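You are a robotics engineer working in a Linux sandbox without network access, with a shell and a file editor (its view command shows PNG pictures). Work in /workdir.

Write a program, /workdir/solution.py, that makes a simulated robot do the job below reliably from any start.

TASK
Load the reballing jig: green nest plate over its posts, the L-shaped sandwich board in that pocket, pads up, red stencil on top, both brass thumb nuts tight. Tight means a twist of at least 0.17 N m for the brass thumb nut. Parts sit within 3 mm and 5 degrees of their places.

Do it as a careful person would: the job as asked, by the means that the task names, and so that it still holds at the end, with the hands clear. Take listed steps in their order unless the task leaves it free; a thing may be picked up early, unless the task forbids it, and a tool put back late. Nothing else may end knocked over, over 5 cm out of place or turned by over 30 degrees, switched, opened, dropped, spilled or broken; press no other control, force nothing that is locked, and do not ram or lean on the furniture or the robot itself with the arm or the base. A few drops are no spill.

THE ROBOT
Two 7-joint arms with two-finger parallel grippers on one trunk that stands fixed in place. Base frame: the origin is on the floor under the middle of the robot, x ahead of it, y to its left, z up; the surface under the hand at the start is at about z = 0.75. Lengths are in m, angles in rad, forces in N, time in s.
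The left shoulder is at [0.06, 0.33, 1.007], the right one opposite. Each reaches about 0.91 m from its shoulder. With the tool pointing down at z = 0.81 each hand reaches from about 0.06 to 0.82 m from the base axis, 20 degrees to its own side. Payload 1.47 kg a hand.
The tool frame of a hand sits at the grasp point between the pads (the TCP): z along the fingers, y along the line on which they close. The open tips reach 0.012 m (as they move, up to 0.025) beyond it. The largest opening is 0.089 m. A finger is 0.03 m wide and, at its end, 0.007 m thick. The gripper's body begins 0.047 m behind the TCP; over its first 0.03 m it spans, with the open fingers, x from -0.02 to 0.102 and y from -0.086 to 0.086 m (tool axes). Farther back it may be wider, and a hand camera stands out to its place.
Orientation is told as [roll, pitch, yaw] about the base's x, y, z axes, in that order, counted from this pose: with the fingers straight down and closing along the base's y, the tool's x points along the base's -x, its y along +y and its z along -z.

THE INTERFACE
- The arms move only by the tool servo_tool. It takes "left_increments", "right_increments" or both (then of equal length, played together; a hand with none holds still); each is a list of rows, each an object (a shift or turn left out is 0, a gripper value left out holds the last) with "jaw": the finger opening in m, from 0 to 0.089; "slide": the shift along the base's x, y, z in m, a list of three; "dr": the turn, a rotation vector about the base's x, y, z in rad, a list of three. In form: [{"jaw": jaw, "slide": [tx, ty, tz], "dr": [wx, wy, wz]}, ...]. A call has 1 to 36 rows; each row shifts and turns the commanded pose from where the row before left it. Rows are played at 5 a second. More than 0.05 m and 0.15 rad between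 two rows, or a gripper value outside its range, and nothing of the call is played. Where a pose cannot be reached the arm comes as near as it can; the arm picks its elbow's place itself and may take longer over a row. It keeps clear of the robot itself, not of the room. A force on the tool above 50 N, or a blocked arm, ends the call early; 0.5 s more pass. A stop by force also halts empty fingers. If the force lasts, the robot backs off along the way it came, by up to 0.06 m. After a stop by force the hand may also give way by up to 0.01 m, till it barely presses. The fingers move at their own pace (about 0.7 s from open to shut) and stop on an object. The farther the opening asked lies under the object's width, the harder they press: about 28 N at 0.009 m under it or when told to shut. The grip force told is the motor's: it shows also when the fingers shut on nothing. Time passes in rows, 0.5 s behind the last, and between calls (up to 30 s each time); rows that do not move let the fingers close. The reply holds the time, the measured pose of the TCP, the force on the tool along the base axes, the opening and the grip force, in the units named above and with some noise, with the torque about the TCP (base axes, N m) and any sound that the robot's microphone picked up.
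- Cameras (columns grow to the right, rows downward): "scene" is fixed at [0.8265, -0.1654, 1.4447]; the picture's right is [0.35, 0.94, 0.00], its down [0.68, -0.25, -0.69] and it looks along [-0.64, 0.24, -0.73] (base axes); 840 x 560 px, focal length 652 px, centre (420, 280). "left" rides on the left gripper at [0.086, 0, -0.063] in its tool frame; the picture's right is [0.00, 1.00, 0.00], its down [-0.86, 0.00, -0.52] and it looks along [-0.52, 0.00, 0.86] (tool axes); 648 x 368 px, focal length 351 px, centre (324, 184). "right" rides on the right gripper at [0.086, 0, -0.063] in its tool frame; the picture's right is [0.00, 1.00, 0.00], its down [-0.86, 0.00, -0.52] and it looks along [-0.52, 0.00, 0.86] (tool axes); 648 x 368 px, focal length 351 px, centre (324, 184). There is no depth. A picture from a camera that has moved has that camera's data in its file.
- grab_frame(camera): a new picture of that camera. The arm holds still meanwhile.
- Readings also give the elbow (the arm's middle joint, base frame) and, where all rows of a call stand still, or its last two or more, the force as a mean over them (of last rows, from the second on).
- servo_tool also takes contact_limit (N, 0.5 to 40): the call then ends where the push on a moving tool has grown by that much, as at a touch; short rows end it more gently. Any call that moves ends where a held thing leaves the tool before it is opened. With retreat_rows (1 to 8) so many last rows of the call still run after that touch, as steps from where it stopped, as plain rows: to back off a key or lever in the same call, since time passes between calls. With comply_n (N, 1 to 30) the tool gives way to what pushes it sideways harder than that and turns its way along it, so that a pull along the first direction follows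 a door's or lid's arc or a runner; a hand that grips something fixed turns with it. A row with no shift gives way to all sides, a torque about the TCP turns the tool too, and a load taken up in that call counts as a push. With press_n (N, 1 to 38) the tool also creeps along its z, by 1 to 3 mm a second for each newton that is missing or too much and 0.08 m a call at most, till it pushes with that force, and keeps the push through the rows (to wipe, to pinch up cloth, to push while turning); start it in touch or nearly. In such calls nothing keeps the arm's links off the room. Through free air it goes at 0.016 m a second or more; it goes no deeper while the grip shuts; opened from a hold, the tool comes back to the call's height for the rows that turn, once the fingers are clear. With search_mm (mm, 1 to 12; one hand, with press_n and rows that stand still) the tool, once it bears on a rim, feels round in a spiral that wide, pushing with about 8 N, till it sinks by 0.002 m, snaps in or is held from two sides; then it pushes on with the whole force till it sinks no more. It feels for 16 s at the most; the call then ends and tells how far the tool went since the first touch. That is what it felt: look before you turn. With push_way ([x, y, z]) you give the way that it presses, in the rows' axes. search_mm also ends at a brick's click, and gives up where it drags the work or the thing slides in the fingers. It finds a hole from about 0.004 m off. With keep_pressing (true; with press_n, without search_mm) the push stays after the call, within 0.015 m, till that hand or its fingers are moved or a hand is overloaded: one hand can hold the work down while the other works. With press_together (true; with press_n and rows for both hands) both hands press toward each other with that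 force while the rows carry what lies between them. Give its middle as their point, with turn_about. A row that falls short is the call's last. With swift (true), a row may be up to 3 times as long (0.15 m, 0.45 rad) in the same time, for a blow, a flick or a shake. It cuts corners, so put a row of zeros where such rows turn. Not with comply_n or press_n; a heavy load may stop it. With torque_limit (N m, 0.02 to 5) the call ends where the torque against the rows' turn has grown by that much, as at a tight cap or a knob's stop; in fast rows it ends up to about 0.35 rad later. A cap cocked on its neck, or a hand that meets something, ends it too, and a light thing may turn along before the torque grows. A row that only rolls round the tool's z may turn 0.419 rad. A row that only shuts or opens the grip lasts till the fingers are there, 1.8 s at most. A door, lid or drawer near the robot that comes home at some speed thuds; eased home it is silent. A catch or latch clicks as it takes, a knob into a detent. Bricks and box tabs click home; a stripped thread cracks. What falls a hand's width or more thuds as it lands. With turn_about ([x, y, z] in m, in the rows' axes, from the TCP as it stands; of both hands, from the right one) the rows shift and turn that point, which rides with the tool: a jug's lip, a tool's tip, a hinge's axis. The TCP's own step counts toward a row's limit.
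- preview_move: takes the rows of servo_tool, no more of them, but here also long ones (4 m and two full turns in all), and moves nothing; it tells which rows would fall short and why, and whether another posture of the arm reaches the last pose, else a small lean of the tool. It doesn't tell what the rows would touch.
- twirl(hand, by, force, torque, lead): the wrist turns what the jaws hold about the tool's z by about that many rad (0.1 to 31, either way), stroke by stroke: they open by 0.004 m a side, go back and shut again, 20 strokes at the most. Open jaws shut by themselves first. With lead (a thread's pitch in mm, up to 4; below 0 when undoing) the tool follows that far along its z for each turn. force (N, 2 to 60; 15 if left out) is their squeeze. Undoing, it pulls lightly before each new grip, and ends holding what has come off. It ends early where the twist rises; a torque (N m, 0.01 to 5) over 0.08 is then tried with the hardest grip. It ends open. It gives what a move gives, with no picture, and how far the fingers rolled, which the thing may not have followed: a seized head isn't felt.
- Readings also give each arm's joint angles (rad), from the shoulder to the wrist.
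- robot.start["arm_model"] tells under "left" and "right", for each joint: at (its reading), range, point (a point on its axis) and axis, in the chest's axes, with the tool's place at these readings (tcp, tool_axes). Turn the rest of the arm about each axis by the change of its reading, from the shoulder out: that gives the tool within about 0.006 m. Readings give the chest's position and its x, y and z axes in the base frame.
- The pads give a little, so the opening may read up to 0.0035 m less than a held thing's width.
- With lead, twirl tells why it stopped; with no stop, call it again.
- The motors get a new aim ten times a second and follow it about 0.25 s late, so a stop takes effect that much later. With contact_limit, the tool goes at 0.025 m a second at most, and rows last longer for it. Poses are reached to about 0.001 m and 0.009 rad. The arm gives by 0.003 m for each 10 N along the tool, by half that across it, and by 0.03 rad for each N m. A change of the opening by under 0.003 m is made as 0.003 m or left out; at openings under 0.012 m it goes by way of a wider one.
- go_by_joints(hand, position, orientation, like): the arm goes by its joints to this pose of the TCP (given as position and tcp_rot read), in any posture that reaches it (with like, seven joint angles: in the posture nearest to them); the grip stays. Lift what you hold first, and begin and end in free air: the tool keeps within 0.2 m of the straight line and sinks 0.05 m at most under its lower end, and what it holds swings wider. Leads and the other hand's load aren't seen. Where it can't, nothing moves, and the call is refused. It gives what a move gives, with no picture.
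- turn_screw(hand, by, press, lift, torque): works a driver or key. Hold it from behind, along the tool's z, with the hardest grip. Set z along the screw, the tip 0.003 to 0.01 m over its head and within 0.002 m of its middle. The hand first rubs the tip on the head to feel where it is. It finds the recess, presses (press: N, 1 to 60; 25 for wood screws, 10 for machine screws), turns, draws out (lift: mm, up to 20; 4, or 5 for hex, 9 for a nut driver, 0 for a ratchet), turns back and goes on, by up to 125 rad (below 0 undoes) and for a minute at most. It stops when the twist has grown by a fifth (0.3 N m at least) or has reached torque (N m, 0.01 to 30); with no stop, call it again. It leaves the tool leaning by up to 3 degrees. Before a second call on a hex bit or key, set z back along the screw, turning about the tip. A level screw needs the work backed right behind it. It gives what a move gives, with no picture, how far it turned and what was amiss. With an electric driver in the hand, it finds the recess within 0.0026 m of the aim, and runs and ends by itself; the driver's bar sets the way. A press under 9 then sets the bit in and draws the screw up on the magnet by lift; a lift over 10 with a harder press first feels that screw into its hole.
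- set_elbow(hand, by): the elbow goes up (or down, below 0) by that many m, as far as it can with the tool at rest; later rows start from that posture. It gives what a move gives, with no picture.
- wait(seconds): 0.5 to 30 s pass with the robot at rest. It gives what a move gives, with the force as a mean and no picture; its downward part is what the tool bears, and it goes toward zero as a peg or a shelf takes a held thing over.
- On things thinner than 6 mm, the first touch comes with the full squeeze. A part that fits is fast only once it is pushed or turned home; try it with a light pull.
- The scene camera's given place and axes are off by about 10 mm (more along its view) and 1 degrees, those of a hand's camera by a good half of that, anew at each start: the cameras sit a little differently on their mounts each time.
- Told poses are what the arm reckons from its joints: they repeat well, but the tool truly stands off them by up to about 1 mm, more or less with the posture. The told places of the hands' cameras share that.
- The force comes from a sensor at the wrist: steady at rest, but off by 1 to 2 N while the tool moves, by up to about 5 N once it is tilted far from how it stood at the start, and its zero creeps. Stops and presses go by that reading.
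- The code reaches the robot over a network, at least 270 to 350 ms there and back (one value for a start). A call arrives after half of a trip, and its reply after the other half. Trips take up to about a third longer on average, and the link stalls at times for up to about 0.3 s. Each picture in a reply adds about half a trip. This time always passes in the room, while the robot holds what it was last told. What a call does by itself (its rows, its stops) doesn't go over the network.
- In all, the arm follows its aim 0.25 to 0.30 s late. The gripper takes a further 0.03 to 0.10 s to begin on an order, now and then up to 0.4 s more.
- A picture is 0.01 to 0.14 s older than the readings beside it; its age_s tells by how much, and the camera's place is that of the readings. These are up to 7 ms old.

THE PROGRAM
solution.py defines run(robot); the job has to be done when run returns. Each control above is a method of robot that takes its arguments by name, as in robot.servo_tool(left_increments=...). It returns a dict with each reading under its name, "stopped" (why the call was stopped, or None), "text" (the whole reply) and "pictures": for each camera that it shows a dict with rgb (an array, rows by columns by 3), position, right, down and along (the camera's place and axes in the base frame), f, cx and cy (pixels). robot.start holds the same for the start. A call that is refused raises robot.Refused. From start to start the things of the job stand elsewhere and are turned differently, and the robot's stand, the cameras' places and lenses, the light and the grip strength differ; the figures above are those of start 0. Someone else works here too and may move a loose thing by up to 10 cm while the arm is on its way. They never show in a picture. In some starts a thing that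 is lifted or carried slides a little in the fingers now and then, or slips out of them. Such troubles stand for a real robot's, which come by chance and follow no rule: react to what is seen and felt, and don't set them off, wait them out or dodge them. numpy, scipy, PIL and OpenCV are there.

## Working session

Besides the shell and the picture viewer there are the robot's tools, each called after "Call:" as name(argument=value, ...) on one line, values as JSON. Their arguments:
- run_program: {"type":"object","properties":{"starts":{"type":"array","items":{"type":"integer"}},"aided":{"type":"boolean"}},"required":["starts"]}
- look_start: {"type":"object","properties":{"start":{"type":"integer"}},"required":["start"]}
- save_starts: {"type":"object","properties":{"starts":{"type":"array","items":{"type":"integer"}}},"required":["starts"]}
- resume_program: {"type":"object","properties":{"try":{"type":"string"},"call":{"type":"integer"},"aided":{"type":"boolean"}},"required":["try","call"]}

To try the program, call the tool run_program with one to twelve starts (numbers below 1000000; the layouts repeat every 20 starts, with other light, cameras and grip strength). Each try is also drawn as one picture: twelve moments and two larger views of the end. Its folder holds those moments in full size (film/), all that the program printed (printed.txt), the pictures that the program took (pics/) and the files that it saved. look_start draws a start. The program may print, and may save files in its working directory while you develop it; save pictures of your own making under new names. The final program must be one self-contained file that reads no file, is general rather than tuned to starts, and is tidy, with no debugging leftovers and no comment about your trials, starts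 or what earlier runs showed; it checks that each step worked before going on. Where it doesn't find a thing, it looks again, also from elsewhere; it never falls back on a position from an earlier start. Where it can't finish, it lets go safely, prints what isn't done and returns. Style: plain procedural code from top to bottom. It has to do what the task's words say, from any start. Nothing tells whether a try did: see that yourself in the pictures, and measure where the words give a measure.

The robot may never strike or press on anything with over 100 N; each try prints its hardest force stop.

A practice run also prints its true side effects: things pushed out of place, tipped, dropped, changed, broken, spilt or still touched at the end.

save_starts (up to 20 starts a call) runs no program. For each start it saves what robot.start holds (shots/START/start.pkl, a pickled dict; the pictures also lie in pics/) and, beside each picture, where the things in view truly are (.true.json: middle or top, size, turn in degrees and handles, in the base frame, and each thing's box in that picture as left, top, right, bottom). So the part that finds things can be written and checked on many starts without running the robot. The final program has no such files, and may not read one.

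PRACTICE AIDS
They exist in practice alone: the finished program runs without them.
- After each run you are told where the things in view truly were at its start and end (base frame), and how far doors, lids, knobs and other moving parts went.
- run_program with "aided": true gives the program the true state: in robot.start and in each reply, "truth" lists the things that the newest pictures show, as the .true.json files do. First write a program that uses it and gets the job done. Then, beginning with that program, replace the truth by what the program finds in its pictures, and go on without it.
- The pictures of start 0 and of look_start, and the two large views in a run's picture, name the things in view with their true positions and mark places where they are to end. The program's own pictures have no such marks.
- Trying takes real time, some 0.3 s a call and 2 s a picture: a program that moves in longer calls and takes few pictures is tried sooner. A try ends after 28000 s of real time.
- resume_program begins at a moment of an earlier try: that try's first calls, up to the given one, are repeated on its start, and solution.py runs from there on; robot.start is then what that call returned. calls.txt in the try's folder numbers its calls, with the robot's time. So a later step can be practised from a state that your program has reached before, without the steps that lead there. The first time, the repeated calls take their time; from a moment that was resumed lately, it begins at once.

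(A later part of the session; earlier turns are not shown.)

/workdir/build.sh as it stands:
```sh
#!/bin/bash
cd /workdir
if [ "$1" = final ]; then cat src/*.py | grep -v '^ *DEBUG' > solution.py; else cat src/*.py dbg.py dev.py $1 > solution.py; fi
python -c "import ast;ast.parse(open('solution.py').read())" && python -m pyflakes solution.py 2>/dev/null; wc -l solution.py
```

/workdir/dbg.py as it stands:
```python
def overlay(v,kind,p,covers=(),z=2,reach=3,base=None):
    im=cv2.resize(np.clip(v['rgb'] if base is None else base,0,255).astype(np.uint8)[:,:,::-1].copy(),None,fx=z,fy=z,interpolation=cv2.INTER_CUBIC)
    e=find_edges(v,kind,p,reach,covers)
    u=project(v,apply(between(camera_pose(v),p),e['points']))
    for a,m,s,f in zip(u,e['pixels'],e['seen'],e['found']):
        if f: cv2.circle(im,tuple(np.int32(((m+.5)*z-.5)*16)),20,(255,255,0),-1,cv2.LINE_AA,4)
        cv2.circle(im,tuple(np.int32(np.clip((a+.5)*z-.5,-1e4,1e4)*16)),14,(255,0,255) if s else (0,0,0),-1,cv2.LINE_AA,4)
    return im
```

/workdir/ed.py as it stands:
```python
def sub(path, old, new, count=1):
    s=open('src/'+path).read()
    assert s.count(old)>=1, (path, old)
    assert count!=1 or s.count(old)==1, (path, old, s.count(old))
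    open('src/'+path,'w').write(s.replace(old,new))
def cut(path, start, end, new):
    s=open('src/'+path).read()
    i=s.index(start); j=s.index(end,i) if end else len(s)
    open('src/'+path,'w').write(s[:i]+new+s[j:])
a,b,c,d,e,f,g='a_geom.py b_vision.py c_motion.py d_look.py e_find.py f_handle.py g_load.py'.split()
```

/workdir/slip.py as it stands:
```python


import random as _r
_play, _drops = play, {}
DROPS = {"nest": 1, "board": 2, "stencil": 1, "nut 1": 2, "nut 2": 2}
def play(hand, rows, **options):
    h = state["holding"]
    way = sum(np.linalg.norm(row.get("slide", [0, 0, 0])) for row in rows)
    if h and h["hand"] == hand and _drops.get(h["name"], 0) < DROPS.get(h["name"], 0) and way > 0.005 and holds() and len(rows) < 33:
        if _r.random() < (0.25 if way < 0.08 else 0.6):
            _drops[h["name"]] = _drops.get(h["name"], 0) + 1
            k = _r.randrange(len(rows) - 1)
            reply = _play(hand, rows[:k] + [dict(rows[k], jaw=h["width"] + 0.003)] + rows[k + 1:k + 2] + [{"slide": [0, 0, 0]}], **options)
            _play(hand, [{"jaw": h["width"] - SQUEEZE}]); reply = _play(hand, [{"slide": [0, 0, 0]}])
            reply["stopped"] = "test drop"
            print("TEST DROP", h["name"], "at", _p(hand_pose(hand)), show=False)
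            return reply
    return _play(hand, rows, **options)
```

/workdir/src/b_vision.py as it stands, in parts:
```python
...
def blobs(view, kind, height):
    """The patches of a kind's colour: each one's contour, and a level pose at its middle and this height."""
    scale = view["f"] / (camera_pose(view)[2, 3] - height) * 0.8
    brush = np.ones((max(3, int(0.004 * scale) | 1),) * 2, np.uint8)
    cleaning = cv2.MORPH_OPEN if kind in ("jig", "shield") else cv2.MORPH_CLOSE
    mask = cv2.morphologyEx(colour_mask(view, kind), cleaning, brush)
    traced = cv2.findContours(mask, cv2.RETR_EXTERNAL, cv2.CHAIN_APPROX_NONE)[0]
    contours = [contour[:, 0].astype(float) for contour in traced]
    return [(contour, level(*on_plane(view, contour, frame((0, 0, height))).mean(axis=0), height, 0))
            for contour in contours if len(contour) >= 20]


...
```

```bash
cd /workdir && cat > p4.py <<'EOF'
exec(open('ed.py').read())
sub(b, '''    brush = np.ones((max(3, int(0.004 * scale) | 1),) * 2, np.uint8)
''', '''    brush = np.ones((max(3, int((0.01 if kind == "shield" else 0.004) * scale) | 1),) * 2, np.uint8)
''')
EOF
python p4.py; grep -v '^   \.' runs/040_start1201/debug.txt | cut -c1-200 | sed -n '/handover/,$p' | tail -75; grep -B12 -A2 'flipped False' runs/040_start1207/debug.txt | cut -c1-330
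```

```text
[370] grip right {'place': (0.021, 0, 0, 0.03), 'side': 3.141592653589793, 'lean': 0, 'slack': 0.012, 'margin': 0.004}
[375] #32 measure shield right [ 419.5 -181.4  750. ] [ 0.   0.  96.4] share 1.00 | [-0.6  0.   0. ] [ 0.    0.   -0.07]
      TRUE [0.42, -0.181, 0.752] yaw -83.0 tilt 180 [0.75, 0.755]
[382] touch 0.0 0.0008
[385] reached {'place': (0.021, 0, 0, 0.03), 'side': 3.141592653589793, 'lean': 0, 'slack': 0.012, 'margin': 0.004} 0.0006 -0.0 [ 20.4   0.  -25.9] [  -0.   -0. -180.]
[402] handover [ 0.1 -0.9  0.2] [-0.31 -0.3  -0.27] [ 0.2  0.7 -0.1] [-0.33  0.17  0.14]
[409] lay [389.8  20.1 775. ] [ 0.    0.   90.58] [384.  -4. 750.] [  0.     0.   -89.42]
[453] #33 examined board right [382.1  -4.6 750.6] [ -0.58   0.25 -89.22] share 0.68 | [ 0.8 -1.2  0.6] [-0.53 -0.21  0.37]
      tilt 1 middle [382.1  -4.6 752.9]
[453] #34 examined board right [382.1  -4.6 750.6] [ -0.6    0.24 -89.22] share 0.68 | [ 0.8 -1.2  0.6] [-0.54 -0.22  0.36]
      tilt 1 middle [382.1  -4.5 752.9]
[453] #35 examined board right [382.1  -4.6 750.6] [ -0.55   0.23 -89.21] share 0.68 | [ 0.8 -1.2  0.6] [-0.5  -0.2   0.38]
      tilt 1 middle [382.1  -4.5 752.9]
[470] #36 measure nest left [464.5  19.8 768. ] [ 0.    0.   89.94] share 0.89 | [-0.1  0.3  0. ] [ 0.    0.   -0.03]
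[474] #37 measure board left [381.4  -6.  750. ] [  0.     0.   -89.22] share 0.90 | [ 1.4 -0.7  0. ] [ 0.    0.   -0.01]
[474] grip left {'place': (0.009, 0, 0, 0.03), 'side': 3.141592653589793, 'lean': 0, 'slack': 0.012, 'margin': 0.004}
[479] #38 measure board left [382.   -5.6 750. ] [  0.     0.   -89.08] share 1.00 | [-0.4  0.6  0. ] [0.   0.   0.14]
[484] touch 0.0003 0.0008
[486] reached {'place': (0.009, 0, 0, 0.03), 'side': 3.141592653589793, 'lean': 0, 'slack': 0.012, 'margin': 0.004} -0.0002 0.0002 [  9.2  -0.  -26.2] [  -0.   -0. -180.]
[496] #39 in hand board left [464.3  18.1 812.1] [-0.18  0.51 90.11] share 0.76 | [ 10.   -0.7 -26.3] [   0.51   -0.06 -179.87]
[496] #40 measure nest left [464.3  20.5 768. ] [ 0.    0.   89.88] share 0.97 | [0.7 0.2 0. ] [ 0.    0.   -0.06]
[506] #41 in hand board left [463.6  21.1 778.6] [-0.33 -0.23 89.58] share 0.76 | [  9.9  -0.5 -26.4] [   0.55    0.11 -179.84]
[506] #42 measure nest left [464.1  20.6 768. ] [ 0.    0.   89.88] share 1.00 | [0.1 0.2 0. ] [0. 0. 0.]
[512] #43 in hand board left [464.4  21.2 779. ] [ 0.18  0.02 90.04] share 0.76 | [  9.8  -0.7 -26.4] [   0.47   -0.02 -179.89]
[512] #44 measure nest left [464.3  20.7 768. ] [ 0.    0.   89.95] share 0.99 | [ 0.1 -0.2  0. ] [0.   0.   0.07]
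[516] drift 0.0006 0.0011
[516] lowered board 0.0011
[522] #45 measure nest left [464.2  20.6 768. ] [ 0.    0.   89.83] share 0.93 | [-0.1  0.1  0. ] [ 0.    0.   -0.12]
[522] #46 seated board left [464.4  21.2 774.2] [ 2.62 -1.62 89.16] share 0.72 | [ 0.6 -0.2  0.2] [ 0.65 -2.7  -0.65]
      TRUE [0.466, 0.022, 0.778] yaw -91.0 tilt 3 [0.774, 0.781]
The board doesn't sit right.
[533] #47 examined board left [465.   21.4 774.9] [ 2.48 -2.27 89.25] share 0.84 | [ 0.7 -0.7  0.9] [ 0.14 -3.03 -0.67]
      TRUE [0.466, 0.022, 0.778] yaw -91.0 tilt 3 [0.774, 0.781]
      tilt 3 middle [465.   21.3 777.2]
[533] grip right {'place': (0.009, 0, 0, 0.03), 'side': 0, 'lean': 0, 'slack': 0.012, 'margin': 0.004}
[552] #48 measure board right [465.6  23.3 774.9] [ 1.19 -2.55 89.1 ] share 0.80 | [ 1.9 -0.6 -0.1] [-1.01  0.64 -0.13]
      TRUE [0.466, 0.022, 0.778] yaw -91.0 tilt 3 [0.774, 0.781]
[573] #49 examined board left [465.3  21.1 775.5] [ 2.36 -2.04 89.28] share 0.84 | [-2.1  0.3  0.7] [ 1.08 -0.41  0.16]
      TRUE [0.466, 0.022, 0.778] yaw -91.0 tilt 3 [0.774, 0.781]
      tilt 3 middle [465.3  21.  777.8]
[577] #50 measure nest left [465.7  19.3 768. ] [ 0.    0.   89.86] share 1.00 | [-1.3 -1.5  0. ] [0.   0.   0.03]
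[577] #51 seated board left [465.7  21.  775.6] [ 2.27 -2.15 89.25] share 0.82 | [ 1.7 -0.1  1.6] [ 0.08 -2.82 -0.58]
      TRUE [0.466, 0.022, 0.778] yaw -91.0 tilt 3 [0.774, 0.781]
The board doesn't sit right.
[590] #52 examined board left [465.3  21.3 775.8] [ 2.59 -2.38 89.27] share 0.83 | [ 0.2 -0.   0.3] [-0.07 -0.37  0.  ]
      TRUE [0.466, 0.022, 0.778] yaw -91.0 tilt 3 [0.774, 0.781]
      tilt 3 middle [465.3  21.2 778.1]
[590] grip right {'place': (-0.003, 0, 0, 0.03), 'side': 0, 'lean': 0, 'slack': 0.012, 'margin': 0.004}
[612] #53 measure board right [465.5  22.5 775.8] [ 1.27 -3.04 89.01] share 0.77 | [ 1.2 -0.2 -0.1] [-1.27  0.41 -0.23]
      TRUE [0.466, 0.022, 0.778] yaw -91.0 tilt 3 [0.774, 0.781]
[623] reached {'place': (-0.003, 0, 0, 0.03), 'side': 0, 'lean': 0, 'slack': 0.012, 'margin': 0.004} -0.0005 -0.0002 [  3.6   0.  -26.1] [-0.   -2.76  0.  ]
[627] lay [384.   21.7 776.2] [-2.14  2.18 88.91] [384.  24. 750.] [ 0.   -0.   88.93]
[660] #54 examined board left [384.   23.  750.9] [ 0.49 -0.64 89.71] share 0.82 | [-1.3  0.1  0.9] [-0.09 -0.72  0.86]
      tilt 1 middle [384.   23.  753.2]
[668] #55 measure nest left [464.3  19.4 768. ] [ 0.    0.   89.94] share 0.88 | [0.1 1.3 0. ] [0.   0.   0.08]
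[680] #56 measure board right [383.7  24.3 750. ] [ 0.    0.   89.07] share 0.75 | [1.3 0.3 0. ] [ 0.    0.   -0.64]
[680] grip right {'place': (0.009, 0, 0, 0.03), 'side': 0, 'lean': 0, 'slack': 0.012, 'margin': 0.004}
[684] #57 measure board right [384.   24.8 750. ] [ 0.    0.   89.56] share 0.98 | [ 0.5 -0.3  0. ] [0.   0.   0.49]
[694] touch -0.0004 0.0008
[695] reached {'place': (0.009, 0, 0, 0.03), 'side': 0, 'lean': 0, 'slack': 0.012, 'margin': 0.004} 0.0004 0.0003 [ -9.4   0.  -25.9] [ 0.  0. -0.]
[701] #58 in hand board right [464.7  19.5 814. ] [-0.3   0.17 90.29] share 0.78 | [ -9.4   0.2 -25.7] [0.03 0.18 0.17]
[701] #59 measure nest right [465.   19.4 768. ] [ 0.    0.   89.86] share 1.00 | [ 0.  -0.6  0. ] [ 0.    0.   -0.07]
[710] #60 in hand board right [465.5  18.9 779. ] [ 0.36 -0.57 89.78] share 0.77 | [ -9.4   0.1 -25.8] [-0.01 -0.19  0.06]
[710] #61 measure nest right [465.2  20.8 768. ] [ 0.    0.   89.79] share 0.99 | [ 1.4 -0.3  0. ] [ 0.    0.   -0.07]
[714] #62 in hand board right [465.3  21.1 778.9] [-0.3   0.25 89.8 ] share 0.76 | [ -9.5   0.2 -25.7] [-0.03  0.06  0.08]
[714] #63 measure nest right [465.   20.9 768. ] [ 0.    0.   89.73] share 0.93 | [0.1 0.2 0. ] [ 0.    0.   -0.06]
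[717] drift 0.0004 0.0013
[717] lowered board 0.0013
[723] #64 measure nest right [465.1  21.3 768. ] [ 0.    0.   89.79] share 0.99 | [ 0.4 -0.   0. ] [0.   0.   0.06]
[723] #65 seated board right [465.4  21.5 773.7] [ 0.18 -0.13 89.78] share 0.69 | [ 0.2 -0.3 -0.3] [ 0.03 -0.2  -0.  ]
The board is in its place.
Stopped: harness ends
Not done: the stencil isn't in its place, the nut 1 isn't in its place, the nut 2 isn't in its place
camera left [-1.9  2.4 -9.9] [0.37 0.27 0.05] [0.0012 0.0004 0.001 ]
camera right [-5.5  6.8 -9.2] [ 0.4  -0.21 -0.13] [0.0002 0.0004 0.    ]
   . 161.1 take>grasp>align>move r [370.9  29.  789.4] rot [ 0.01 -0.01  2.5 ] F [-0.3 -0.7 -0.2] w 0.0417 g 0 q [-0.0, 0.5, 0.9, 2.2, -0.5, 0.7, 1.9] 
   . 162.3 take>grasp>align>move r [370.7  29.2 790.1] rot [-0.    0.    2.49] F [-0.6 -0.1 -0.2] w 0.0417 g 0 q [0.0, 0.5, 0.9, 2.2, -0.6, 0.7, 1.9] 
   . 163.6 take>grasp>align>move r [371.2  30.  789.2] rot [-0.   0.   2.5] F [-0.4 -0.1 -0.4] w 0.0417 g 0 q [0.0, 0.5, 0.9, 2.2, -0.6, 0.7, 1.9] 
   . 167.2 grasp>reach_down>lower>rise r [371.4  30.4 773.9] rot [0.  0.  2.5] F [ 0.2 -0.4  0.5] w 0.0417 g 0 q [0.0, 0.5, 0.8, 2.2, -0.6, 0.7, 1.9] stopped in row 14 (right hand): the force on the tool changed by as much as was asked; the commanded pose now lies on the row's line, as far along as the tool got
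[167] touch -0.0008 0.0008
   . 168.4 take>grasp>reach_down>rise r [371.1  30.2 774.7] rot [-0.   0.   2.5] F [ 0.2 -0.6 -0.5] w 0.0417 g 0 q [0.0, 0.5, 0.8, 2.2, -0.6, 0.7, 1.9] 
   . 169.7 take>grasp>reach_down>rise r [371.1  30.3 775.7] rot [-0.   0.   2.5] F [ 0.  -0.4 -0.5] w 0.0417 g 0 q [0.0, 0.5, 0.8, 2.2, -0.6, 0.7, 1.9] 
[170] reached {'place': (0.021, 0, 0, 0.03), 'side': 3.141592653589793, 'lean': 0, 'slack': 0.012, 'margin': 0.004} 0.0005 0.0001 [ 20.5   0.  -25.8] [  -0.   -0. -180.]
   . 171.1 mount>take>grasp>set_opening r [371.1  30.3 777. ] rot [-0.   0.   2.5] F [ 0.1 -0.5 -0.4] w 0.0300 g 26 q [0.0, 0.5, 0.8, 2.2, -0.6, 0.7, 1.9] 
   . 172.2 mount>take>grasp>set_opening r [371.1  30.3 777. ] rot [-0.   0.   2.5] F [ 0.1 -0.6 -0.5] w 0.0300 g 27 q [0.0, 0.5, 0.8, 2.2, -0.6, 0.7, 1.9] 
   . 174.2 load_jig>mount>take>rise r [371.7  30.  839.7] rot [-0.   0.   2.5] F [ 0.  -0.6 -0.5] w 0.0300 g 27 q [-0.1, 0.3, 1.0, 2.2, -0.4, 0.8, 1.8] 
   . 178.4 turn_over>travel>pass_over>move r [425.4   4.8 877.3] rot [ 0.    0.75 -2.72] F [-0.7 -0.2 -0.6] w 0.0195 g 0 q [-0.7, 1.4, 1.7, 2.6, -2.1, 1.4, 1.5] stopped in row 11 (right hand): the held thing left the tool; the commanded pose is now the measured one
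HARNESS flipped False
The board has slipped out of the fingers.
   . 180.0 load_jig>mount>lost>rise r [425.2   4.9 899.7] rot [ 0.    0.75 -2.72] F [ 0.4 -0.2 -0.2] w 0.0195 g 0 q [-0.7, 1.4, 1.8, 2.5, -2.1, 1.4, 1.5] 
```

```bash
cd /workdir && cp -r src src_v6 && ./build.sh slip.py
```

```text
1845 solution.py
```

Call:
run_program(starts=[1059,1105,1125,1145,1206,1208,1210,1211,1214,1216], aided=true)

```text
start 1059: the program ran to its end; ended at 2076 s after 808 calls; force stops 0; side effects: none; picture: runs/041_start1059/film.png
truly, at the start (base frame, m): green nest plate middle [0.691, 0.187, 0.755], turned -103.0 degrees; sandwich board middle [0.609, 0.197, 0.752], turned 149.0 degrees; red stencil middle [0.653, -0.225, 0.754], turned 174.0 degrees; brass thumb nut middle [0.612, 0.065, 0.757], turned -150.0 degrees; brass thumb nut middle [0.578, -0.059, 0.757], turned 77.0 degrees; reballing jig middle [0.715, 0.02, 0.774], turned -90.0 degrees
truly, at the end (base frame, m): green nest plate middle [0.707, 0.016, 0.773], turned -92.0 degrees; red stencil middle [0.707, 0.017, 0.783], turned -92.0 degrees; brass thumb nut middle [0.709, 0.056, 0.794], turned -138.0 degrees; brass thumb nut middle [0.706, -0.022, 0.794], turned -23.0 degrees
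truly, parts that move: second right small parts cabinet drawer slides from 0 (shut) to 125 (open) mm: 0 at the start, 0 to 0 on the way, 0 at the end; third right small parts cabinet drawer slides from 0 (shut) to 125 (open) mm: 0 at the start, 0 to 0 on the way, 0 at the end
The left camera fits its views to 0.34 px.
The right camera fits its views to 0.23 px.
The nest is in its place.
The board has slipped out of the fingers.
The board has slipped out of the fingers.
The fingers didn't get hold of the board.
The fingers didn't get hold of the board.
The board has slipped out of the fingers.
The fingers didn't get hold of the board.
The fingers didn't get hold of the board.
The board is in its place.
The stencil has slipped out of the fingers.
The stencil is in its place.
The nut 1 has slipped out of the fingers.
The nut 1 is in its place.
The nut 2 has slipped out of the fingers.
The nut 2 is in its place.
The jig is loaded and both nuts are tight.

start 1105: the program ran to its end; ended at 1751 s after 764 calls; force stops 0; side effects: none; picture: runs/041_start1105/film.png
truly, at the start (base frame, m): green nest plate middle [0.618, 0.205, 0.755], turned 124.0 degrees; sandwich board middle [0.587, -0.018, 0.752], turned -135.0 degrees; red stencil middle [0.667, -0.13, 0.754], turned -5.0 degrees; brass thumb nut middle [0.641, -0.224, 0.757], turned 81.0 degrees; brass thumb nut middle [0.58, 0.11, 0.757], turned -68.0 degrees; reballing jig middle [0.715, 0.02, 0.774], turned -90.0 degrees
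truly, at the end (base frame, m): green nest plate middle [0.715, 0.019, 0.773], turned -90.0 degrees; red stencil middle [0.714, 0.018, 0.783], turned -90.0 degrees; brass thumb nut middle [0.714, -0.02, 0.794], turned -114.0 degrees; brass thumb nut middle [0.715, 0.058, 0.794], turned 135.0 degrees
truly, parts that move: second right small parts cabinet drawer slides from 0 (shut) to 125 (open) mm: 0 at the start, 0 to 0 on the way, 0 at the end; third right small parts cabinet drawer slides from 0 (shut) to 125 (open) mm: 0 at the start, 0 to 0 on the way, 0 at the end
The left camera fits its views to 0.28 px.
The right camera fits its views to 0.34 px.
The board has slipped out of the fingers.
The nest has slipped out of the fingers.
The nest has slipped out of the fingers.
The nest is in its place.
The board is in its place.
The stencil has slipped out of the fingers.
The stencil is in its place.
The nut 1 has slipped out of the fingers.
The nut 1 has slipped out of the fingers.
The nut 1 has slipped out of the fingers.
The nut 1 is in its place.
The nut 2 has slipped out of the fingers.
The nut 2 has slipped out of the fingers.
The nut 2 has slipped out of the fingers.
The nut 2 is in its place.
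The jig is loaded and both nuts are tight.

start 1125: the program ran to its end; ended at 1400 s after 626 calls; force stops 0; side effects: rb nut1 on the floor; rb base was pushed out of place; picture: runs/041_start1125/film.png
truly, at the start (base frame, m): green nest plate middle [0.618, 0.205, 0.755], turned 124.0 degrees; sandwich board middle [0.587, -0.018, 0.752], turned -135.0 degrees; red stencil middle [0.667, -0.13, 0.754], turned -5.0 degrees; brass thumb nut middle [0.641, -0.224, 0.757], turned 81.0 degrees; brass thumb nut middle [0.58, 0.11, 0.757], turned -68.0 degrees
truly, at the end (base frame, m): green nest plate middle [0.663, 0.004, 0.773], turned -90.0 degrees; red stencil middle [0.663, 0.004, 0.783], turned -90.0 degrees; brass thumb nut middle [0.641, -0.224, 0.757], turned 81.0 degrees
truly, parts that move: third right small parts cabinet drawer slides from 0 (shut) to 125 (open) mm: 0 at the start, 0 to 0 on the way, 0 at the end; bottom right small parts cabinet drawer slides from 0 (shut) to 125 (open) mm: 0 at the start, 0 to 0 on the way, 0 at the end; third third small parts cabinet drawer slides from 0 (shut) to 125 (open) mm: 0 at the start, 0 to 0 on the way, 0 at the end
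The left camera fits its views to 0.20 px.
The right camera fits its views to 0.34 px.
The nest has slipped out of the fingers.
The nest has slipped out of the fingers.
The nest doesn't sit right.
The nest is in its place.
The board has slipped out of the fingers.
The board has slipped out of the fingers.
The board is in its place.
The stencil has slipped out of the fingers.
The stencil has slipped out of the fingers.
The stencil doesn't sit right.
The stencil is in its place.
The nut 1 has slipped out of the fingers.
The nut 1 has slipped out of the fingers.
The nut 1 has slipped out of the fingers.
Stopped: I can't find the nut 1
Not done: the nut 1 isn't in its place, the nut 2 isn't in its place

start 1145: the program ran to its end; ended at 1418 s after 576 calls; force stops 0; side effects: none; picture: runs/041_start1145/film.png
truly, at the start (base frame, m): green nest plate middle [0.618, 0.205, 0.755], turned 124.0 degrees; sandwich board middle [0.587, -0.018, 0.752], turned -135.0 degrees; red stencil middle [0.667, -0.13, 0.754], turned -5.0 degrees; brass thumb nut middle [0.641, -0.224, 0.757], turned 81.0 degrees; brass thumb nut middle [0.58, 0.11, 0.757], turned -68.0 degrees; reballing jig middle [0.715, 0.02, 0.774], turned -90.0 degrees
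truly, at the end (base frame, m): green nest plate middle [0.714, 0.019, 0.773], turned -92.0 degrees; red stencil middle [0.714, 0.019, 0.783], turned -91.0 degrees; brass thumb nut middle [0.712, -0.02, 0.794], turned -46.0 degrees; brass thumb nut middle [0.715, 0.058, 0.794], turned 64.0 degrees
truly, parts that move: second right small parts cabinet drawer slides from 0 (shut) to 125 (open) mm: 0 at the start, 0 to 0 on the way, 0 at the end; third right small parts cabinet drawer slides from 0 (shut) to 125 (open) mm: 0 at the start, 0 to 0 on the way, 0 at the end; bottom right small parts cabinet drawer slides from 0 (shut) to 125 (open) mm: 0 at the start, 0 to 0 on the way, 0 at the end
The left camera fits its views to 0.22 px.
The right camera fits its views to 0.35 px.
The board has slipped out of the fingers.
The nest is in its place.
The board has slipped out of the fingers.
The board is in its place.
The stencil has slipped out of the fingers.
The stencil is in its place.
The nut 1 has slipped out of the fingers.
The nut 1 has slipped out of the fingers.
The nut 1 has slipped out of the fingers.
The nut 1 is in its place.
The nut 2 has slipped out of the fingers.
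The nut 2 has slipped out of the fingers.
The nut 2 has slipped out of the fingers.
The nut 2 stopped 3 mm short.
The nut 2 is in its place.
The jig is loaded and both nuts are tight.

start 1206: the program ran to its end; ended at 1452 s after 563 calls; force stops 0; side effects: none; picture: runs/041_start1206/film.png
truly, at the start (base frame, m): green nest plate middle [0.443, 0.245, 0.755], turned 89.0 degrees; sandwich board middle [0.286, 0.195, 0.752], turned 62.0 degrees; red stencil middle [0.333, -0.064, 0.754], turned 137.0 degrees; brass thumb nut middle [0.366, 0.216, 0.757], turned -18.0 degrees; brass thumb nut middle [0.326, 0.086, 0.757], turned -120.0 degrees; steel parts dish middle [0.615, -0.015, 0.758], turned 90.0 degrees; board brush middle [0.54, -0.128, 0.753], turned 121.0 degrees; press weight middle [0.615, -0.19, 0.776], turned 66.0 degrees; polishing cloth middle [0.564, 0.106, 0.75], its own corners [[0.649, 0.066, 0.751], [0.603, 0.186, 0.75], [0.482, 0.146, 0.751], [0.528, 0.026, 0.75]], 100% lying open; reballing jig middle [0.415, 0.07, 0.774], turned -90.0 degrees; drinking glass middle [0.512, 0.355, 0.793], turned 90.0 degrees; blunt opening shim middle [0.737, -0.181, 0.754], turned 90.0 degrees; battery charger plug middle [0.58, 0.44, 0.806], turned 0.0 degrees; top right small parts cabinet drawer middle [0.415, 0.645, 0.848], slid to 0.0 (shut 0.0, open 0.125); spare battery middle [0.7, 0.195, 0.752], turned 93.0 degrees; precision screwdriver middle [0.83, -0.003, 0.757], turned -99.0 degrees
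truly, at the end (base frame, m): green nest plate middle [0.41, 0.072, 0.773], turned -93.0 degrees; red stencil middle [0.41, 0.073, 0.783], turned -93.0 degrees; brass thumb nut middle [0.412, 0.112, 0.794], turned 74.0 degrees; brass thumb nut middle [0.407, 0.034, 0.794], turned 65.0 degrees; drinking glass middle [0.512, 0.355, 0.793], turned 90.0 degrees; old phone screen middle [0.56, -0.335, 0.751], turned 90.0 degrees
truly, parts that move: top right small parts cabinet drawer slides from 0 (shut) to 125 (open) mm: 0 at the start, 0 to 0 on the way, 0 at the end; second right small parts cabinet drawer slides from 0 (shut) to 125 (open) mm: 0 at the start, 0 to 0 on the way, 0 at the end; third right small parts cabinet drawer slides from 0 (shut) to 125 (open) mm: 0 at the start, 0 to 0 on the way, 0 at the end; charger switch slides from 0 (shut) to 10 (open) mm: 0 at the start, 0 to 0 on the way, 0 at the end
The left camera fits its views to 0.21 px.
The right camera fits its views to 0.31 px.
The nest has slipped out of the fingers.
The nest doesn't sit right.
The nest is in its place.
The board has slipped out of the fingers.
The board has slipped out of the fingers.
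The board is in its place.
The stencil has slipped out of the fingers.
The stencil is in its place.
The nut 1 has slipped out of the fingers.
The nut 1 is in its place.
The nut 2 has slipped out of the fingers.
The nut 2 has slipped out of the fingers.
The nut 2 is in its place.
The jig is loaded and both nuts are tight.

start 1208: the program ran to its end; ended at 1468 s after 584 calls; force stops 0; side effects: none; picture: runs/041_start1208/film.png
truly, at the start (base frame, m): green nest plate middle [0.503, 0.067, 0.755], turned -102.0 degrees; sandwich board middle [0.363, -0.042, 0.752], turned 28.0 degrees; red stencil middle [0.411, -0.281, 0.754], turned 62.0 degrees; brass thumb nut middle [0.329, -0.154, 0.757], turned 112.0 degrees; brass thumb nut middle [0.429, 0.099, 0.757], turned -158.0 degrees; reballing jig middle [0.465, -0.08, 0.774], turned -90.0 degrees; board brush middle [0.59, -0.278, 0.753], turned 121.0 degrees; drinking glass middle [0.562, 0.205, 0.793], turned 90.0 degrees; press weight middle [0.665, -0.34, 0.776], turned 66.0 degrees; polishing cloth middle [0.614, -0.044, 0.75], its own corners [[0.699, -0.084, 0.751], [0.653, 0.036, 0.75], [0.532, -0.004, 0.751], [0.578, -0.124, 0.75]], 100% lying open; steel parts dish middle [0.665, -0.165, 0.758], turned 90.0 degrees; battery charger plug middle [0.63, 0.29, 0.806], turned 0.0 degrees; old phone screen middle [0.61, -0.485, 0.751], turned 90.0 degrees
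truly, at the end (base frame, m): green nest plate middle [0.465, -0.075, 0.773], turned -90.0 degrees; red stencil middle [0.465, -0.075, 0.783], turned -90.0 degrees; brass thumb nut middle [0.465, -0.114, 0.794], turned 32.0 degrees; brass thumb nut middle [0.465, -0.036, 0.794], turned -110.0 degrees; old phone screen middle [0.61, -0.485, 0.751], turned 90.0 degrees; board brush middle [0.59, -0.278, 0.753], turned 121.0 degrees
truly, parts that move: right mat lid turns from 0 (shut) to 150 (open) degrees: -0 at the start, -0 to -0 on the way, -0 at the end
The left camera fits its views to 0.57 px.
The right camera fits its views to 0.53 px.
The nest has slipped out of the fingers.
The nest is in its place.
The board has slipped out of the fingers.
The board is in its place.
The stencil has slipped out of the fingers.
The stencil is in its place.
The nut 1 has slipped out of the fingers.
The nut 1 has slipped out of the fingers.
The nut 1 is in its place.
The nut 2 has slipped out of the fingers.
The nut 2 has slipped out of the fingers.
The nut 2 is in its place.
The jig is loaded and both nuts are tight.

start 1210: the program ran to its end; ended at 1584 s after 629 calls; force stops 0; side effects: none; picture: runs/041_start1210/film.png
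truly, at the start (base frame, m): green nest plate middle [0.436, 0.23, 0.755], turned 107.0 degrees; sandwich board middle [0.321, -0.143, 0.752], turned 32.0 degrees; red stencil middle [0.365, 0.026, 0.754], turned -91.0 degrees; brass thumb nut middle [0.294, 0.226, 0.757], turned -35.0 degrees; brass thumb nut middle [0.512, 0.243, 0.757], turned 151.0 degrees; reballing jig middle [0.465, 0.07, 0.774], turned -90.0 degrees; board brush middle [0.59, -0.128, 0.753], turned 121.0 degrees; steel parts dish middle [0.665, -0.015, 0.758], turned 90.0 degrees; battery charger plug middle [0.63, 0.44, 0.806], turned 0.0 degrees; drinking glass middle [0.562, 0.355, 0.793], turned 90.0 degrees; press weight middle [0.665, -0.19, 0.776], turned 66.0 degrees; polishing cloth middle [0.614, 0.106, 0.75], its own corners [[0.699, 0.066, 0.751], [0.653, 0.186, 0.75], [0.532, 0.146, 0.751], [0.578, 0.026, 0.75]], 100% lying open; old phone screen middle [0.61, -0.335, 0.751], turned 90.0 degrees; battery charger cord middle [0.705, 0.343, 0.759]; blunt opening shim middle [0.787, -0.18, 0.754], turned 90.0 degrees
truly, at the end (base frame, m): green nest plate middle [0.464, 0.07, 0.773], turned -89.0 degrees; red stencil middle [0.463, 0.07, 0.783], turned -89.0 degrees; brass thumb nut middle [0.464, 0.031, 0.794], turned 3.0 degrees; brass thumb nut middle [0.463, 0.109, 0.794], turned 3.0 degrees; drinking glass middle [0.562, 0.355, 0.793], turned 90.0 degrees; logic board middle [0.61, -0.465, 0.751], turned 92.0 degrees; old phone screen middle [0.61, -0.335, 0.751], turned 90.0 degrees; logic board middle [0.61, -0.54, 0.751], turned 88.0 degrees
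truly, parts that move: charger switch slides from 0 (shut) to 10 (open) mm: 0 at the start, 0 to 0 on the way, 0 at the end; third right small parts cabinet drawer slides from 0 (shut) to 125 (open) mm: 0 at the start, 0 to 0 on the way, 0 at the end; bottom right small parts cabinet drawer slides from 0 (shut) to 125 (open) mm: 0 at the start, 0 to 0 on the way, 0 at the end
The left camera fits its views to 0.30 px.
The right camera fits its views to 0.25 px.
The nest has slipped out of the fingers.
The nest is in its place.
The board has slipped out of the fingers.
The board has slipped out of the fingers.
The board is in its place.
The stencil has slipped out of the fingers.
The stencil is in its place.
The nut 1 has slipped out of the fingers.
The nut 1 has slipped out of the fingers.
The nut 1 has slipped out of the fingers.
The nut 1 has slipped out of the fingers.
The nut 1 is in its place.
The nut 2 has slipped out of the fingers.
The nut 2 has slipped out of the fingers.
The nut 2 is in its place.
The jig is loaded and both nuts are tight.

start 1211: the program ran to its end; ended at 1329 s after 508 calls; force stops 0; side effects: none; picture: runs/041_start1211/film.png
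truly, at the start (base frame, m): green nest plate middle [0.462, 0.298, 0.755], turned 86.0 degrees; sandwich board middle [0.364, 0.102, 0.752], turned -41.0 degrees; red stencil middle [0.403, -0.121, 0.754], turned -120.0 degrees; brass thumb nut middle [0.433, 0.105, 0.757], turned -131.0 degrees; brass thumb nut middle [0.472, 0.0, 0.757], turned -43.0 degrees; board brush middle [0.64, -0.078, 0.753], turned 121.0 degrees; reballing jig middle [0.515, 0.12, 0.774], turned -90.0 degrees; press weight middle [0.715, -0.14, 0.776], turned 66.0 degrees; drinking glass middle [0.612, 0.405, 0.793], turned 90.0 degrees; old phone screen middle [0.66, -0.285, 0.751], turned 90.0 degrees; steel parts dish middle [0.715, 0.035, 0.758], turned 90.0 degrees; polishing cloth middle [0.664, 0.157, 0.75], its own corners [[0.749, 0.116, 0.751], [0.703, 0.236, 0.75], [0.582, 0.196, 0.751], [0.628, 0.076, 0.75]], 100% lying open
truly, at the end (base frame, m): green nest plate middle [0.515, 0.119, 0.773], turned -90.0 degrees; red stencil middle [0.515, 0.119, 0.783], turned -90.0 degrees; brass thumb nut middle [0.515, 0.158, 0.794], turned -133.0 degrees; brass thumb nut middle [0.514, 0.08, 0.794], turned -170.0 degrees
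truly, parts that move: third right small parts cabinet drawer slides from 0 (shut) to 125 (open) mm: 0 at the start, 0 to 0 on the way, 0 at the end
The left camera fits its views to 0.20 px.
The right camera fits its views to 0.37 px.
The nest has slipped out of the fingers.
The nest is in its place.
The board has slipped out of the fingers.
The board has slipped out of the fingers.
The board is in its place.
The stencil has slipped out of the fingers.
The fingers didn't get hold of the stencil.
The stencil is in its place.
The nut 1 is in its place.
The nut 2 is in its place.
The jig is loaded and both nuts are tight.

start 1214: the program ran to its end; ended at 1510 s after 613 calls; force stops 0; side effects: none; picture: runs/041_start1214/film.png
truly, at the start (base frame, m): green nest plate middle [0.398, 0.174, 0.755], turned -113.0 degrees; sandwich board middle [0.286, -0.022, 0.752], turned -44.0 degrees; red stencil middle [0.438, -0.213, 0.754], turned -89.0 degrees; brass thumb nut middle [0.363, -0.078, 0.757], turned -148.0 degrees; brass thumb nut middle [0.306, 0.162, 0.757], turned 108.0 degrees; drinking glass middle [0.512, 0.305, 0.793], turned 90.0 degrees; battery charger plug middle [0.58, 0.39, 0.806], turned 0.0 degrees; battery charger cord middle [0.655, 0.293, 0.759]; reballing jig middle [0.415, 0.02, 0.774], turned -90.0 degrees; polishing cloth middle [0.564, 0.056, 0.75], its own corners [[0.649, 0.016, 0.751], [0.603, 0.136, 0.75], [0.482, 0.096, 0.751], [0.528, -0.024, 0.75]], 100% lying open; board brush middle [0.54, -0.178, 0.753], turned 121.0 degrees; spare battery middle [0.695, 0.225, 0.752], turned 86.0 degrees; spare battery middle [0.7, 0.145, 0.752], turned 93.0 degrees; press weight middle [0.615, -0.24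, 0.776], turned 66.0 degrees; steel parts dish middle [0.615, -0.065, 0.758], turned 90.0 degrees; top right small parts cabinet drawer middle [0.415, 0.595, 0.848], slid to 0.0 (shut 0.0, open 0.125)
truly, at the end (base frame, m): green nest plate middle [0.414, 0.022, 0.773], turned -88.0 degrees; red stencil middle [0.414, 0.022, 0.783], turned -88.0 degrees; brass thumb nut middle [0.413, 0.06, 0.794], turned 174.0 degrees; brass thumb nut middle [0.416, -0.018, 0.794], turned -109.0 degrees; top right small parts cabinet drawer middle [0.415, 0.595, 0.848], slid to 0.0 (shut 0.0, open 0.125); second right small parts cabinet drawer middle [0.415, 0.595, 0.775], slid to 0.0 (shut 0.0, open 0.125); drinking glass middle [0.512, 0.305, 0.793], turned 90.0 degrees; battery charger plug middle [0.58, 0.39, 0.806], turned 0.0 degrees; third right small parts cabinet drawer middle [0.415, 0.595, 0.702], slid to 0.0 (shut 0.0, open 0.125)
truly, parts that move: top right small parts cabinet drawer slides from 0 (shut) to 125 (open) mm: 0 at the start, 0 to 0 on the way, 0 at the end; second right small parts cabinet drawer slides from 0 (shut) to 125 (open) mm: 0 at the start, 0 to 0 on the way, 0 at the end; third right small parts cabinet drawer slides from 0 (shut) to 125 (open) mm: 0 at the start, 0 to 0 on the way, 0 at the end; right mat lid turns from 0 (shut) to 150 (open) degrees: -0 at the start, -0 to -0 on the way, -0 at the end
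The left camera fits its views to 0.22 px.
The right camera fits its views to 0.29 px.
The nest has slipped out of the fingers.
The nest is in its place.
The board has slipped out of the fingers.
The board has slipped out of the fingers.
The board is in its place.
The stencil has slipped out of the fingers.
The stencil is in its place.
The nut 1 has slipped out of the fingers.
The nut 1 has slipped out of the fingers.
The nut 1 stopped 4 mm short.
The nut 1 is in its place.
The nut 2 has slipped out of the fingers.
The nut 2 has slipped out of the fingers.
The nut 2 is in its place.
The jig is loaded and both nuts are tight.

start 1216: the program ran to its end; ended at 1248 s after 495 calls; force stops 0; side effects: none; picture: runs/041_start1216/film.png
truly, at the start (base frame, m): green nest plate middle [0.394, 0.141, 0.755], turned -161.0 degrees; sandwich board middle [0.37, -0.008, 0.752], turned 66.0 degrees; red stencil middle [0.461, -0.214, 0.754], turned -132.0 degrees; brass thumb nut middle [0.36, -0.074, 0.757], turned -160.0 degrees; brass thumb nut middle [0.346, -0.129, 0.757], turned 116.0 degrees; reballing jig middle [0.465, -0.03, 0.774], turned -90.0 degrees; board brush middle [0.59, -0.228, 0.753], turned 121.0 degrees; drinking glass middle [0.562, 0.255, 0.793], turned 90.0 degrees; polishing cloth middle [0.614, 0.006, 0.75], its own corners [[0.699, -0.034, 0.751], [0.653, 0.086, 0.75], [0.532, 0.046, 0.751], [0.578, -0.074, 0.75]], 100% lying open; press weight middle [0.665, -0.29, 0.776], turned 66.0 degrees; old phone screen middle [0.61, -0.435, 0.751], turned 90.0 degrees; steel parts dish middle [0.665, -0.115, 0.758], turned 90.0 degrees; battery charger plug middle [0.63, 0.34, 0.806], turned 0.0 degrees
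truly, at the end (base frame, m): green nest plate middle [0.465, -0.029, 0.773], turned -91.0 degrees; red stencil middle [0.464, -0.029, 0.783], turned -91.0 degrees; brass thumb nut middle [0.465, 0.01, 0.794], turned 83.0 degrees; brass thumb nut middle [0.464, -0.068, 0.794], turned 11.0 degrees; old phone screen middle [0.61, -0.435, 0.751], turned 90.0 degrees
The left camera fits its views to 0.30 px.
The right camera fits its views to 0.23 px.
The nest has slipped out of the fingers.
The fingers didn't get hold of the nest.
The nest is in its place.
The board is in its place.
The stencil has slipped out of the fingers.
The stencil is in its place.
The nut 1 has slipped out of the fingers.
The nut 1 has slipped out of the fingers.
The nut 1 is in its place.
The nut 2 has slipped out of the fingers.
The nut 2 is in its place.
The jig is loaded and both nuts are tight.
```

```bash
cd /workdir && diff -r src src_v6 && echo same; tail -3 solution.py | cut -c1-100; grep -v '^   \.' runs/041_start1125/debug.txt | cut -c1-190 | sed -n '/stencil is in its place/,$p' | head -90; grep -c handover runs/041*/debug.txt
```

```text
same
            print("TEST DROP", h["name"], "at", _p(hand_pose(hand)), show=False)
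            return reply
    return _play(hand, rows, **options)
The stencil is in its place.
[1060] #108 measure nut left [579.5 112.1 750. ] [  -0.     -0.   -164.69] share 0.63 | [-0.6 -3.6  0. ] [ 0.  0. -0.]
[1060] grip left {'place': (0.0, 0.0, np.float64(1.5707963267948966), 0.024), 'side': 0, 'lean': 0, 'slack': 0.012, 'margin': 0.004}
[1065] #109 measure nut left [579.4 111.6 750. ] [0. 0. 0.] share 1.00 | [-0.1 -0.5 -0. ] [-0. -0.  0.]
[1074] touch -0.0001 0.004
[1076] reached {'place': (0.0, 0.0, np.float64(1.5707963267948966), 0.024), 'side': 0, 'lean': 0, 'slack': 0.012, 'margin': 0.004} -0.0003 0.0003 [  0.3   0.  -31.3] [  0.   0. -90.]
[1083] #110 in hand nut 1 left [690.1  31.  807.6] [-0.29 -0.33 64.47] share 0.93 | [  0.6   0.2 -31.2] [  0.  -0. -90.]
[1083] #111 measure stencil left [662.8   5.5 779. ] [ 0.    0.   90.34] share 1.00 | [ 0.2 -0.3  0. ] [ 0.    0.   -0.03]
TEST DROP nut 1 at [662.7  44.7 839.5] [  0.32   0.33 154.76]
The nut 1 has slipped out of the fingers.
[1101] #112 examined nut left [682.3  34.5 787.4] [ 0.58 -0.11 -0.  ] share 0.88 | [ 19.6 -10.2  37.4] [ 0.58 -0.11 -0.  ]
      tilt 1 middle [682.3  34.4 794.4]
[1101] grip left {'place': (-0.0023293714059226854, 0.008693332436601614, np.float64(1.832595714594046), 0.024), 'side': 0, 'lean': -0.12, 'slack': 0.012, 'margin': 0.004}
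[1112] #113 measure nut left [682.6  35.2 787.4] [   0.52    0.43 -100.31] share 0.66 | [-0.7  0.2 -0. ] [0. 0. 0.]
[1127] reached {'place': (-0.0023293714059226854, 0.008693332436601614, np.float64(1.832595714594046), 0.024), 'side': 0, 'lean': -0.12, 'slack': 0.012, 'margin': 0.004} 0.0005 0.0003 [ -9.9
TEST DROP nut 1 at [689.1  35.  843.8] [ 0.89 -6.39  4.73]
The nut 1 has slipped out of the fingers.
[1151] #114 examined nut left [682.7  34.  787.3] [ 1.6  -0.18 -0.04] share 0.84 | [-6.4 -1.  37.3] [ 1.6  -0.18 -0.04]
      tilt 2 middle [682.7  33.8 794.3]
[1151] grip left {'place': (-0.0023293714059226854, 0.008693332436601614, np.float64(1.832595714594046), 0.024), 'side': 0, 'lean': 0, 'slack': 0.012, 'margin': 0.004}
[1162] #115 measure nut left [682.6  35.  787.3] [  1.35   1.21 -96.5 ] share 0.61 | [-0.9 -0.2 -0. ] [ 0.  0. -0.]
[1176] reached {'place': (-0.0023293714059226854, 0.008693332436601614, np.float64(1.832595714594046), 0.024), 'side': 0, 'lean': 0, 'slack': 0.012, 'margin': 0.004} 0.0003 0.0002 [ -9.3  -0
[1180] lay [567.8  36.8 781.1] [ -0.54   0.15 149.99] [576.  32. 750.] [ 0.    0.   44.99]
[1207] #116 examined nut left [575.5  31.6 750.5] [-0.02  1.44 -0.14] share 0.87 | [-0.3 -0.3  0.5] [-0.02  1.44 -0.14]
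      tilt 1 middle [575.7  31.6 757.5]
[1214] #117 measure stencil left [662.6   5.2 779. ] [ 0.    0.   90.25] share 1.00 | [-0.3  0.2  0. ] [ 0.    0.   -0.08]
[1217] #118 measure nut left [575.6  32.4 750. ] [0. 0. 0.] share 0.92 | [0.1 0.8 0. ] [-0. -0.  0.]
[1217] grip left {'place': (-0.0, 0.0, np.float64(1.832595714594046), 0.024), 'side': 0, 'lean': 0, 'slack': 0.012, 'margin': 0.004}
[1223] #119 measure nut left [575.5  31.7 750. ] [ 0.  0. -0.] share 0.99 | [-0.1 -0.7  0. ] [ 0.  0. -0.]
[1229] touch 0.0007 0.004
[1231] reached {'place': (-0.0, 0.0, np.float64(1.832595714594046), 0.024), 'side': 0, 'lean': 0, 'slack': 0.012, 'margin': 0.004} -0.0001 0.0001 [  0.1   0.  -31.8] [  -0.   -0. -105.]
The nut 1 has slipped out of the fingers.
examined: nothing
examined: nothing
[1270] survey ['nut 1'] ['nut 1'] []
Stopped: I can't find the nut 1
Not done: the nut 1 isn't in its place, the nut 2 isn't in its place
camera left [ 0.3 -3.6  8.2] [ 0.09 -0.37  0.11] [-0.0009  0.0016  0.0009]
camera right [-7.4 -5.7  8.6] [-0.33  0.13 -0.6 ] [-0.0009  0.0003 -0.0002]
runs/041_start1059/debug.txt:0
runs/041_start1105/debug.txt:0
runs/041_start1125/debug.txt:0
runs/041_start1145/debug.txt:0
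runs/041_start1206/debug.txt:0
runs/041_start1208/debug.txt:0
runs/041_start1210/debug.txt:0
runs/041_start1211/debug.txt:1
runs/041_start1214/debug.txt:0
runs/041_start1216/debug.txt:0
```

```bash
cd /workdir && grep -v '^   \.' runs/041_start1059/debug.txt | cut -c1-190 | grep -B7 "didn't get hold" | head -70
```

```text
[350] #28 examined board left [667.9  15.8 778.2] [ 2.99 -3.16 82.56] share 0.90 | [ 0.8 -2.5 28.2] [  6.06  -0.07 174.11]
      TRUE [0.669, 0.015, 0.78] yaw -97.0 tilt 4 [0.776, 0.784]
      tilt 4 middle [667.9  15.6 780.5]
[350] grip right {'place': (0.009, 0, 0, 0.03), 'side': 0, 'lean': -0.12, 'slack': 0.012, 'margin': 0.004}
[369] #29 measure board right [668.2  14.6 778.2] [ 2.99 -2.52 82.85] share 0.56 | [-1.1 -0.5  0.1] [0.39 0.44 0.26]
      TRUE [0.669, 0.015, 0.78] yaw -97.0 tilt 4 [0.776, 0.784]
[383] reached {'place': (0.009, 0, 0, 0.03), 'side': 0, 'lean': -0.12, 'slack': 0.012, 'margin': 0.004} 0.0007 -0.0001 [ -9.7   0.  -25.9] [-0.    3.33 -0.  ]
The fingers didn't get hold of the board.
[410] #30 examined board left [674.5  15.3 777.8] [ 4.25 -3.85 78.48] share 0.92 | [ 1.4 -6.2 -0.4] [-0.07 -1.75 -4.33]
      TRUE [0.676, 0.015, 0.78] yaw -101.0 tilt 5 [0.775, 0.784]
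      tilt 5 middle [674.5  15.1 780.1]
[410] grip right {'place': (-0.003, 0, 0, 0.03), 'side': 0, 'lean': -0.12, 'slack': 0.012, 'margin': 0.004}
[429] #31 measure board right [674.8  14.5 777.8] [ 4.38 -3.43 78.71] share 0.58 | [-0.7 -0.5  0.1] [0.34 0.23 0.21]
      TRUE [0.676, 0.015, 0.78] yaw -101.0 tilt 5 [0.775, 0.784]
[440] reached {'place': (-0.003, 0, 0, 0.03), 'side': 0, 'lean': -0.12, 'slack': 0.012, 'margin': 0.004} 0.0004 0.0002 [  2.7   0.  -26.9] [ 0.    1.86 -0.  ]
The fingers didn't get hold of the board.
--
[663] #52 examined board left [671.9   0.7 776.7] [-5.27  0.02 91.9 ] share 0.75 | [-3.8 -0.4  0.3] [0.09 0.8  0.02]
      TRUE [0.673, 0.0, 0.779] yaw -88.0 tilt 5 [0.774, 0.783]
      tilt 5 middle [671.8   0.9 779. ]
[663] grip left {'place': (0.003, 0, 0, 0.03), 'side': 0, 'lean': 0, 'slack': 0.006, 'margin': 0.001}
[673] #53 measure board left [671.7   0.5 776.7] [-5.06 -0.4  91.98] share 0.77 | [-0.2  0.2 -0. ] [-0.14 -0.4   0.06]
      TRUE [0.673, 0.0, 0.779] yaw -88.0 tilt 5 [0.774, 0.783]
[684] reached {'place': (0.003, 0, 0, 0.03), 'side': 0, 'lean': 0, 'slack': 0.006, 'margin': 0.001} -0.0 -0.0003 [ -3.1  -0.  -27.2] [0.   3.01 0.  ]
The fingers didn't get hold of the board.
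--
[981] #84 examined board right [670.6  -1.4 776.9] [-5.07 -0.15 88.2 ] share 0.76 | [-1.4 -0.5  0.2] [0.22 0.14 0.14]
      TRUE [0.672, -0.001, 0.779] yaw -92.0 tilt 5 [0.774, 0.783]
      tilt 5 middle [670.5  -1.3 779.2]
[981] grip left {'place': (0.003, 0, 0, 0.03), 'side': 3.141592653589793, 'lean': 0, 'slack': 0.012, 'margin': 0.004}
[1005] #85 measure board left [670.6   0.1 776.9] [-5.17 -0.08 88.07] share 0.78 | [1.5 0.  0.1] [-0.03  0.13 -0.13]
      TRUE [0.672, -0.001, 0.779] yaw -92.0 tilt 5 [0.774, 0.783]
[1018] reached {'place': (0.003, 0, 0, 0.03), 'side': 3.141592653589793, 'lean': 0, 'slack': 0.012, 'margin': 0.004} -0.0007 -0.0002 [  3.8   0.  -27.1] [   5.03   -0.   -179.93]
The fingers didn't get hold of the board.
```

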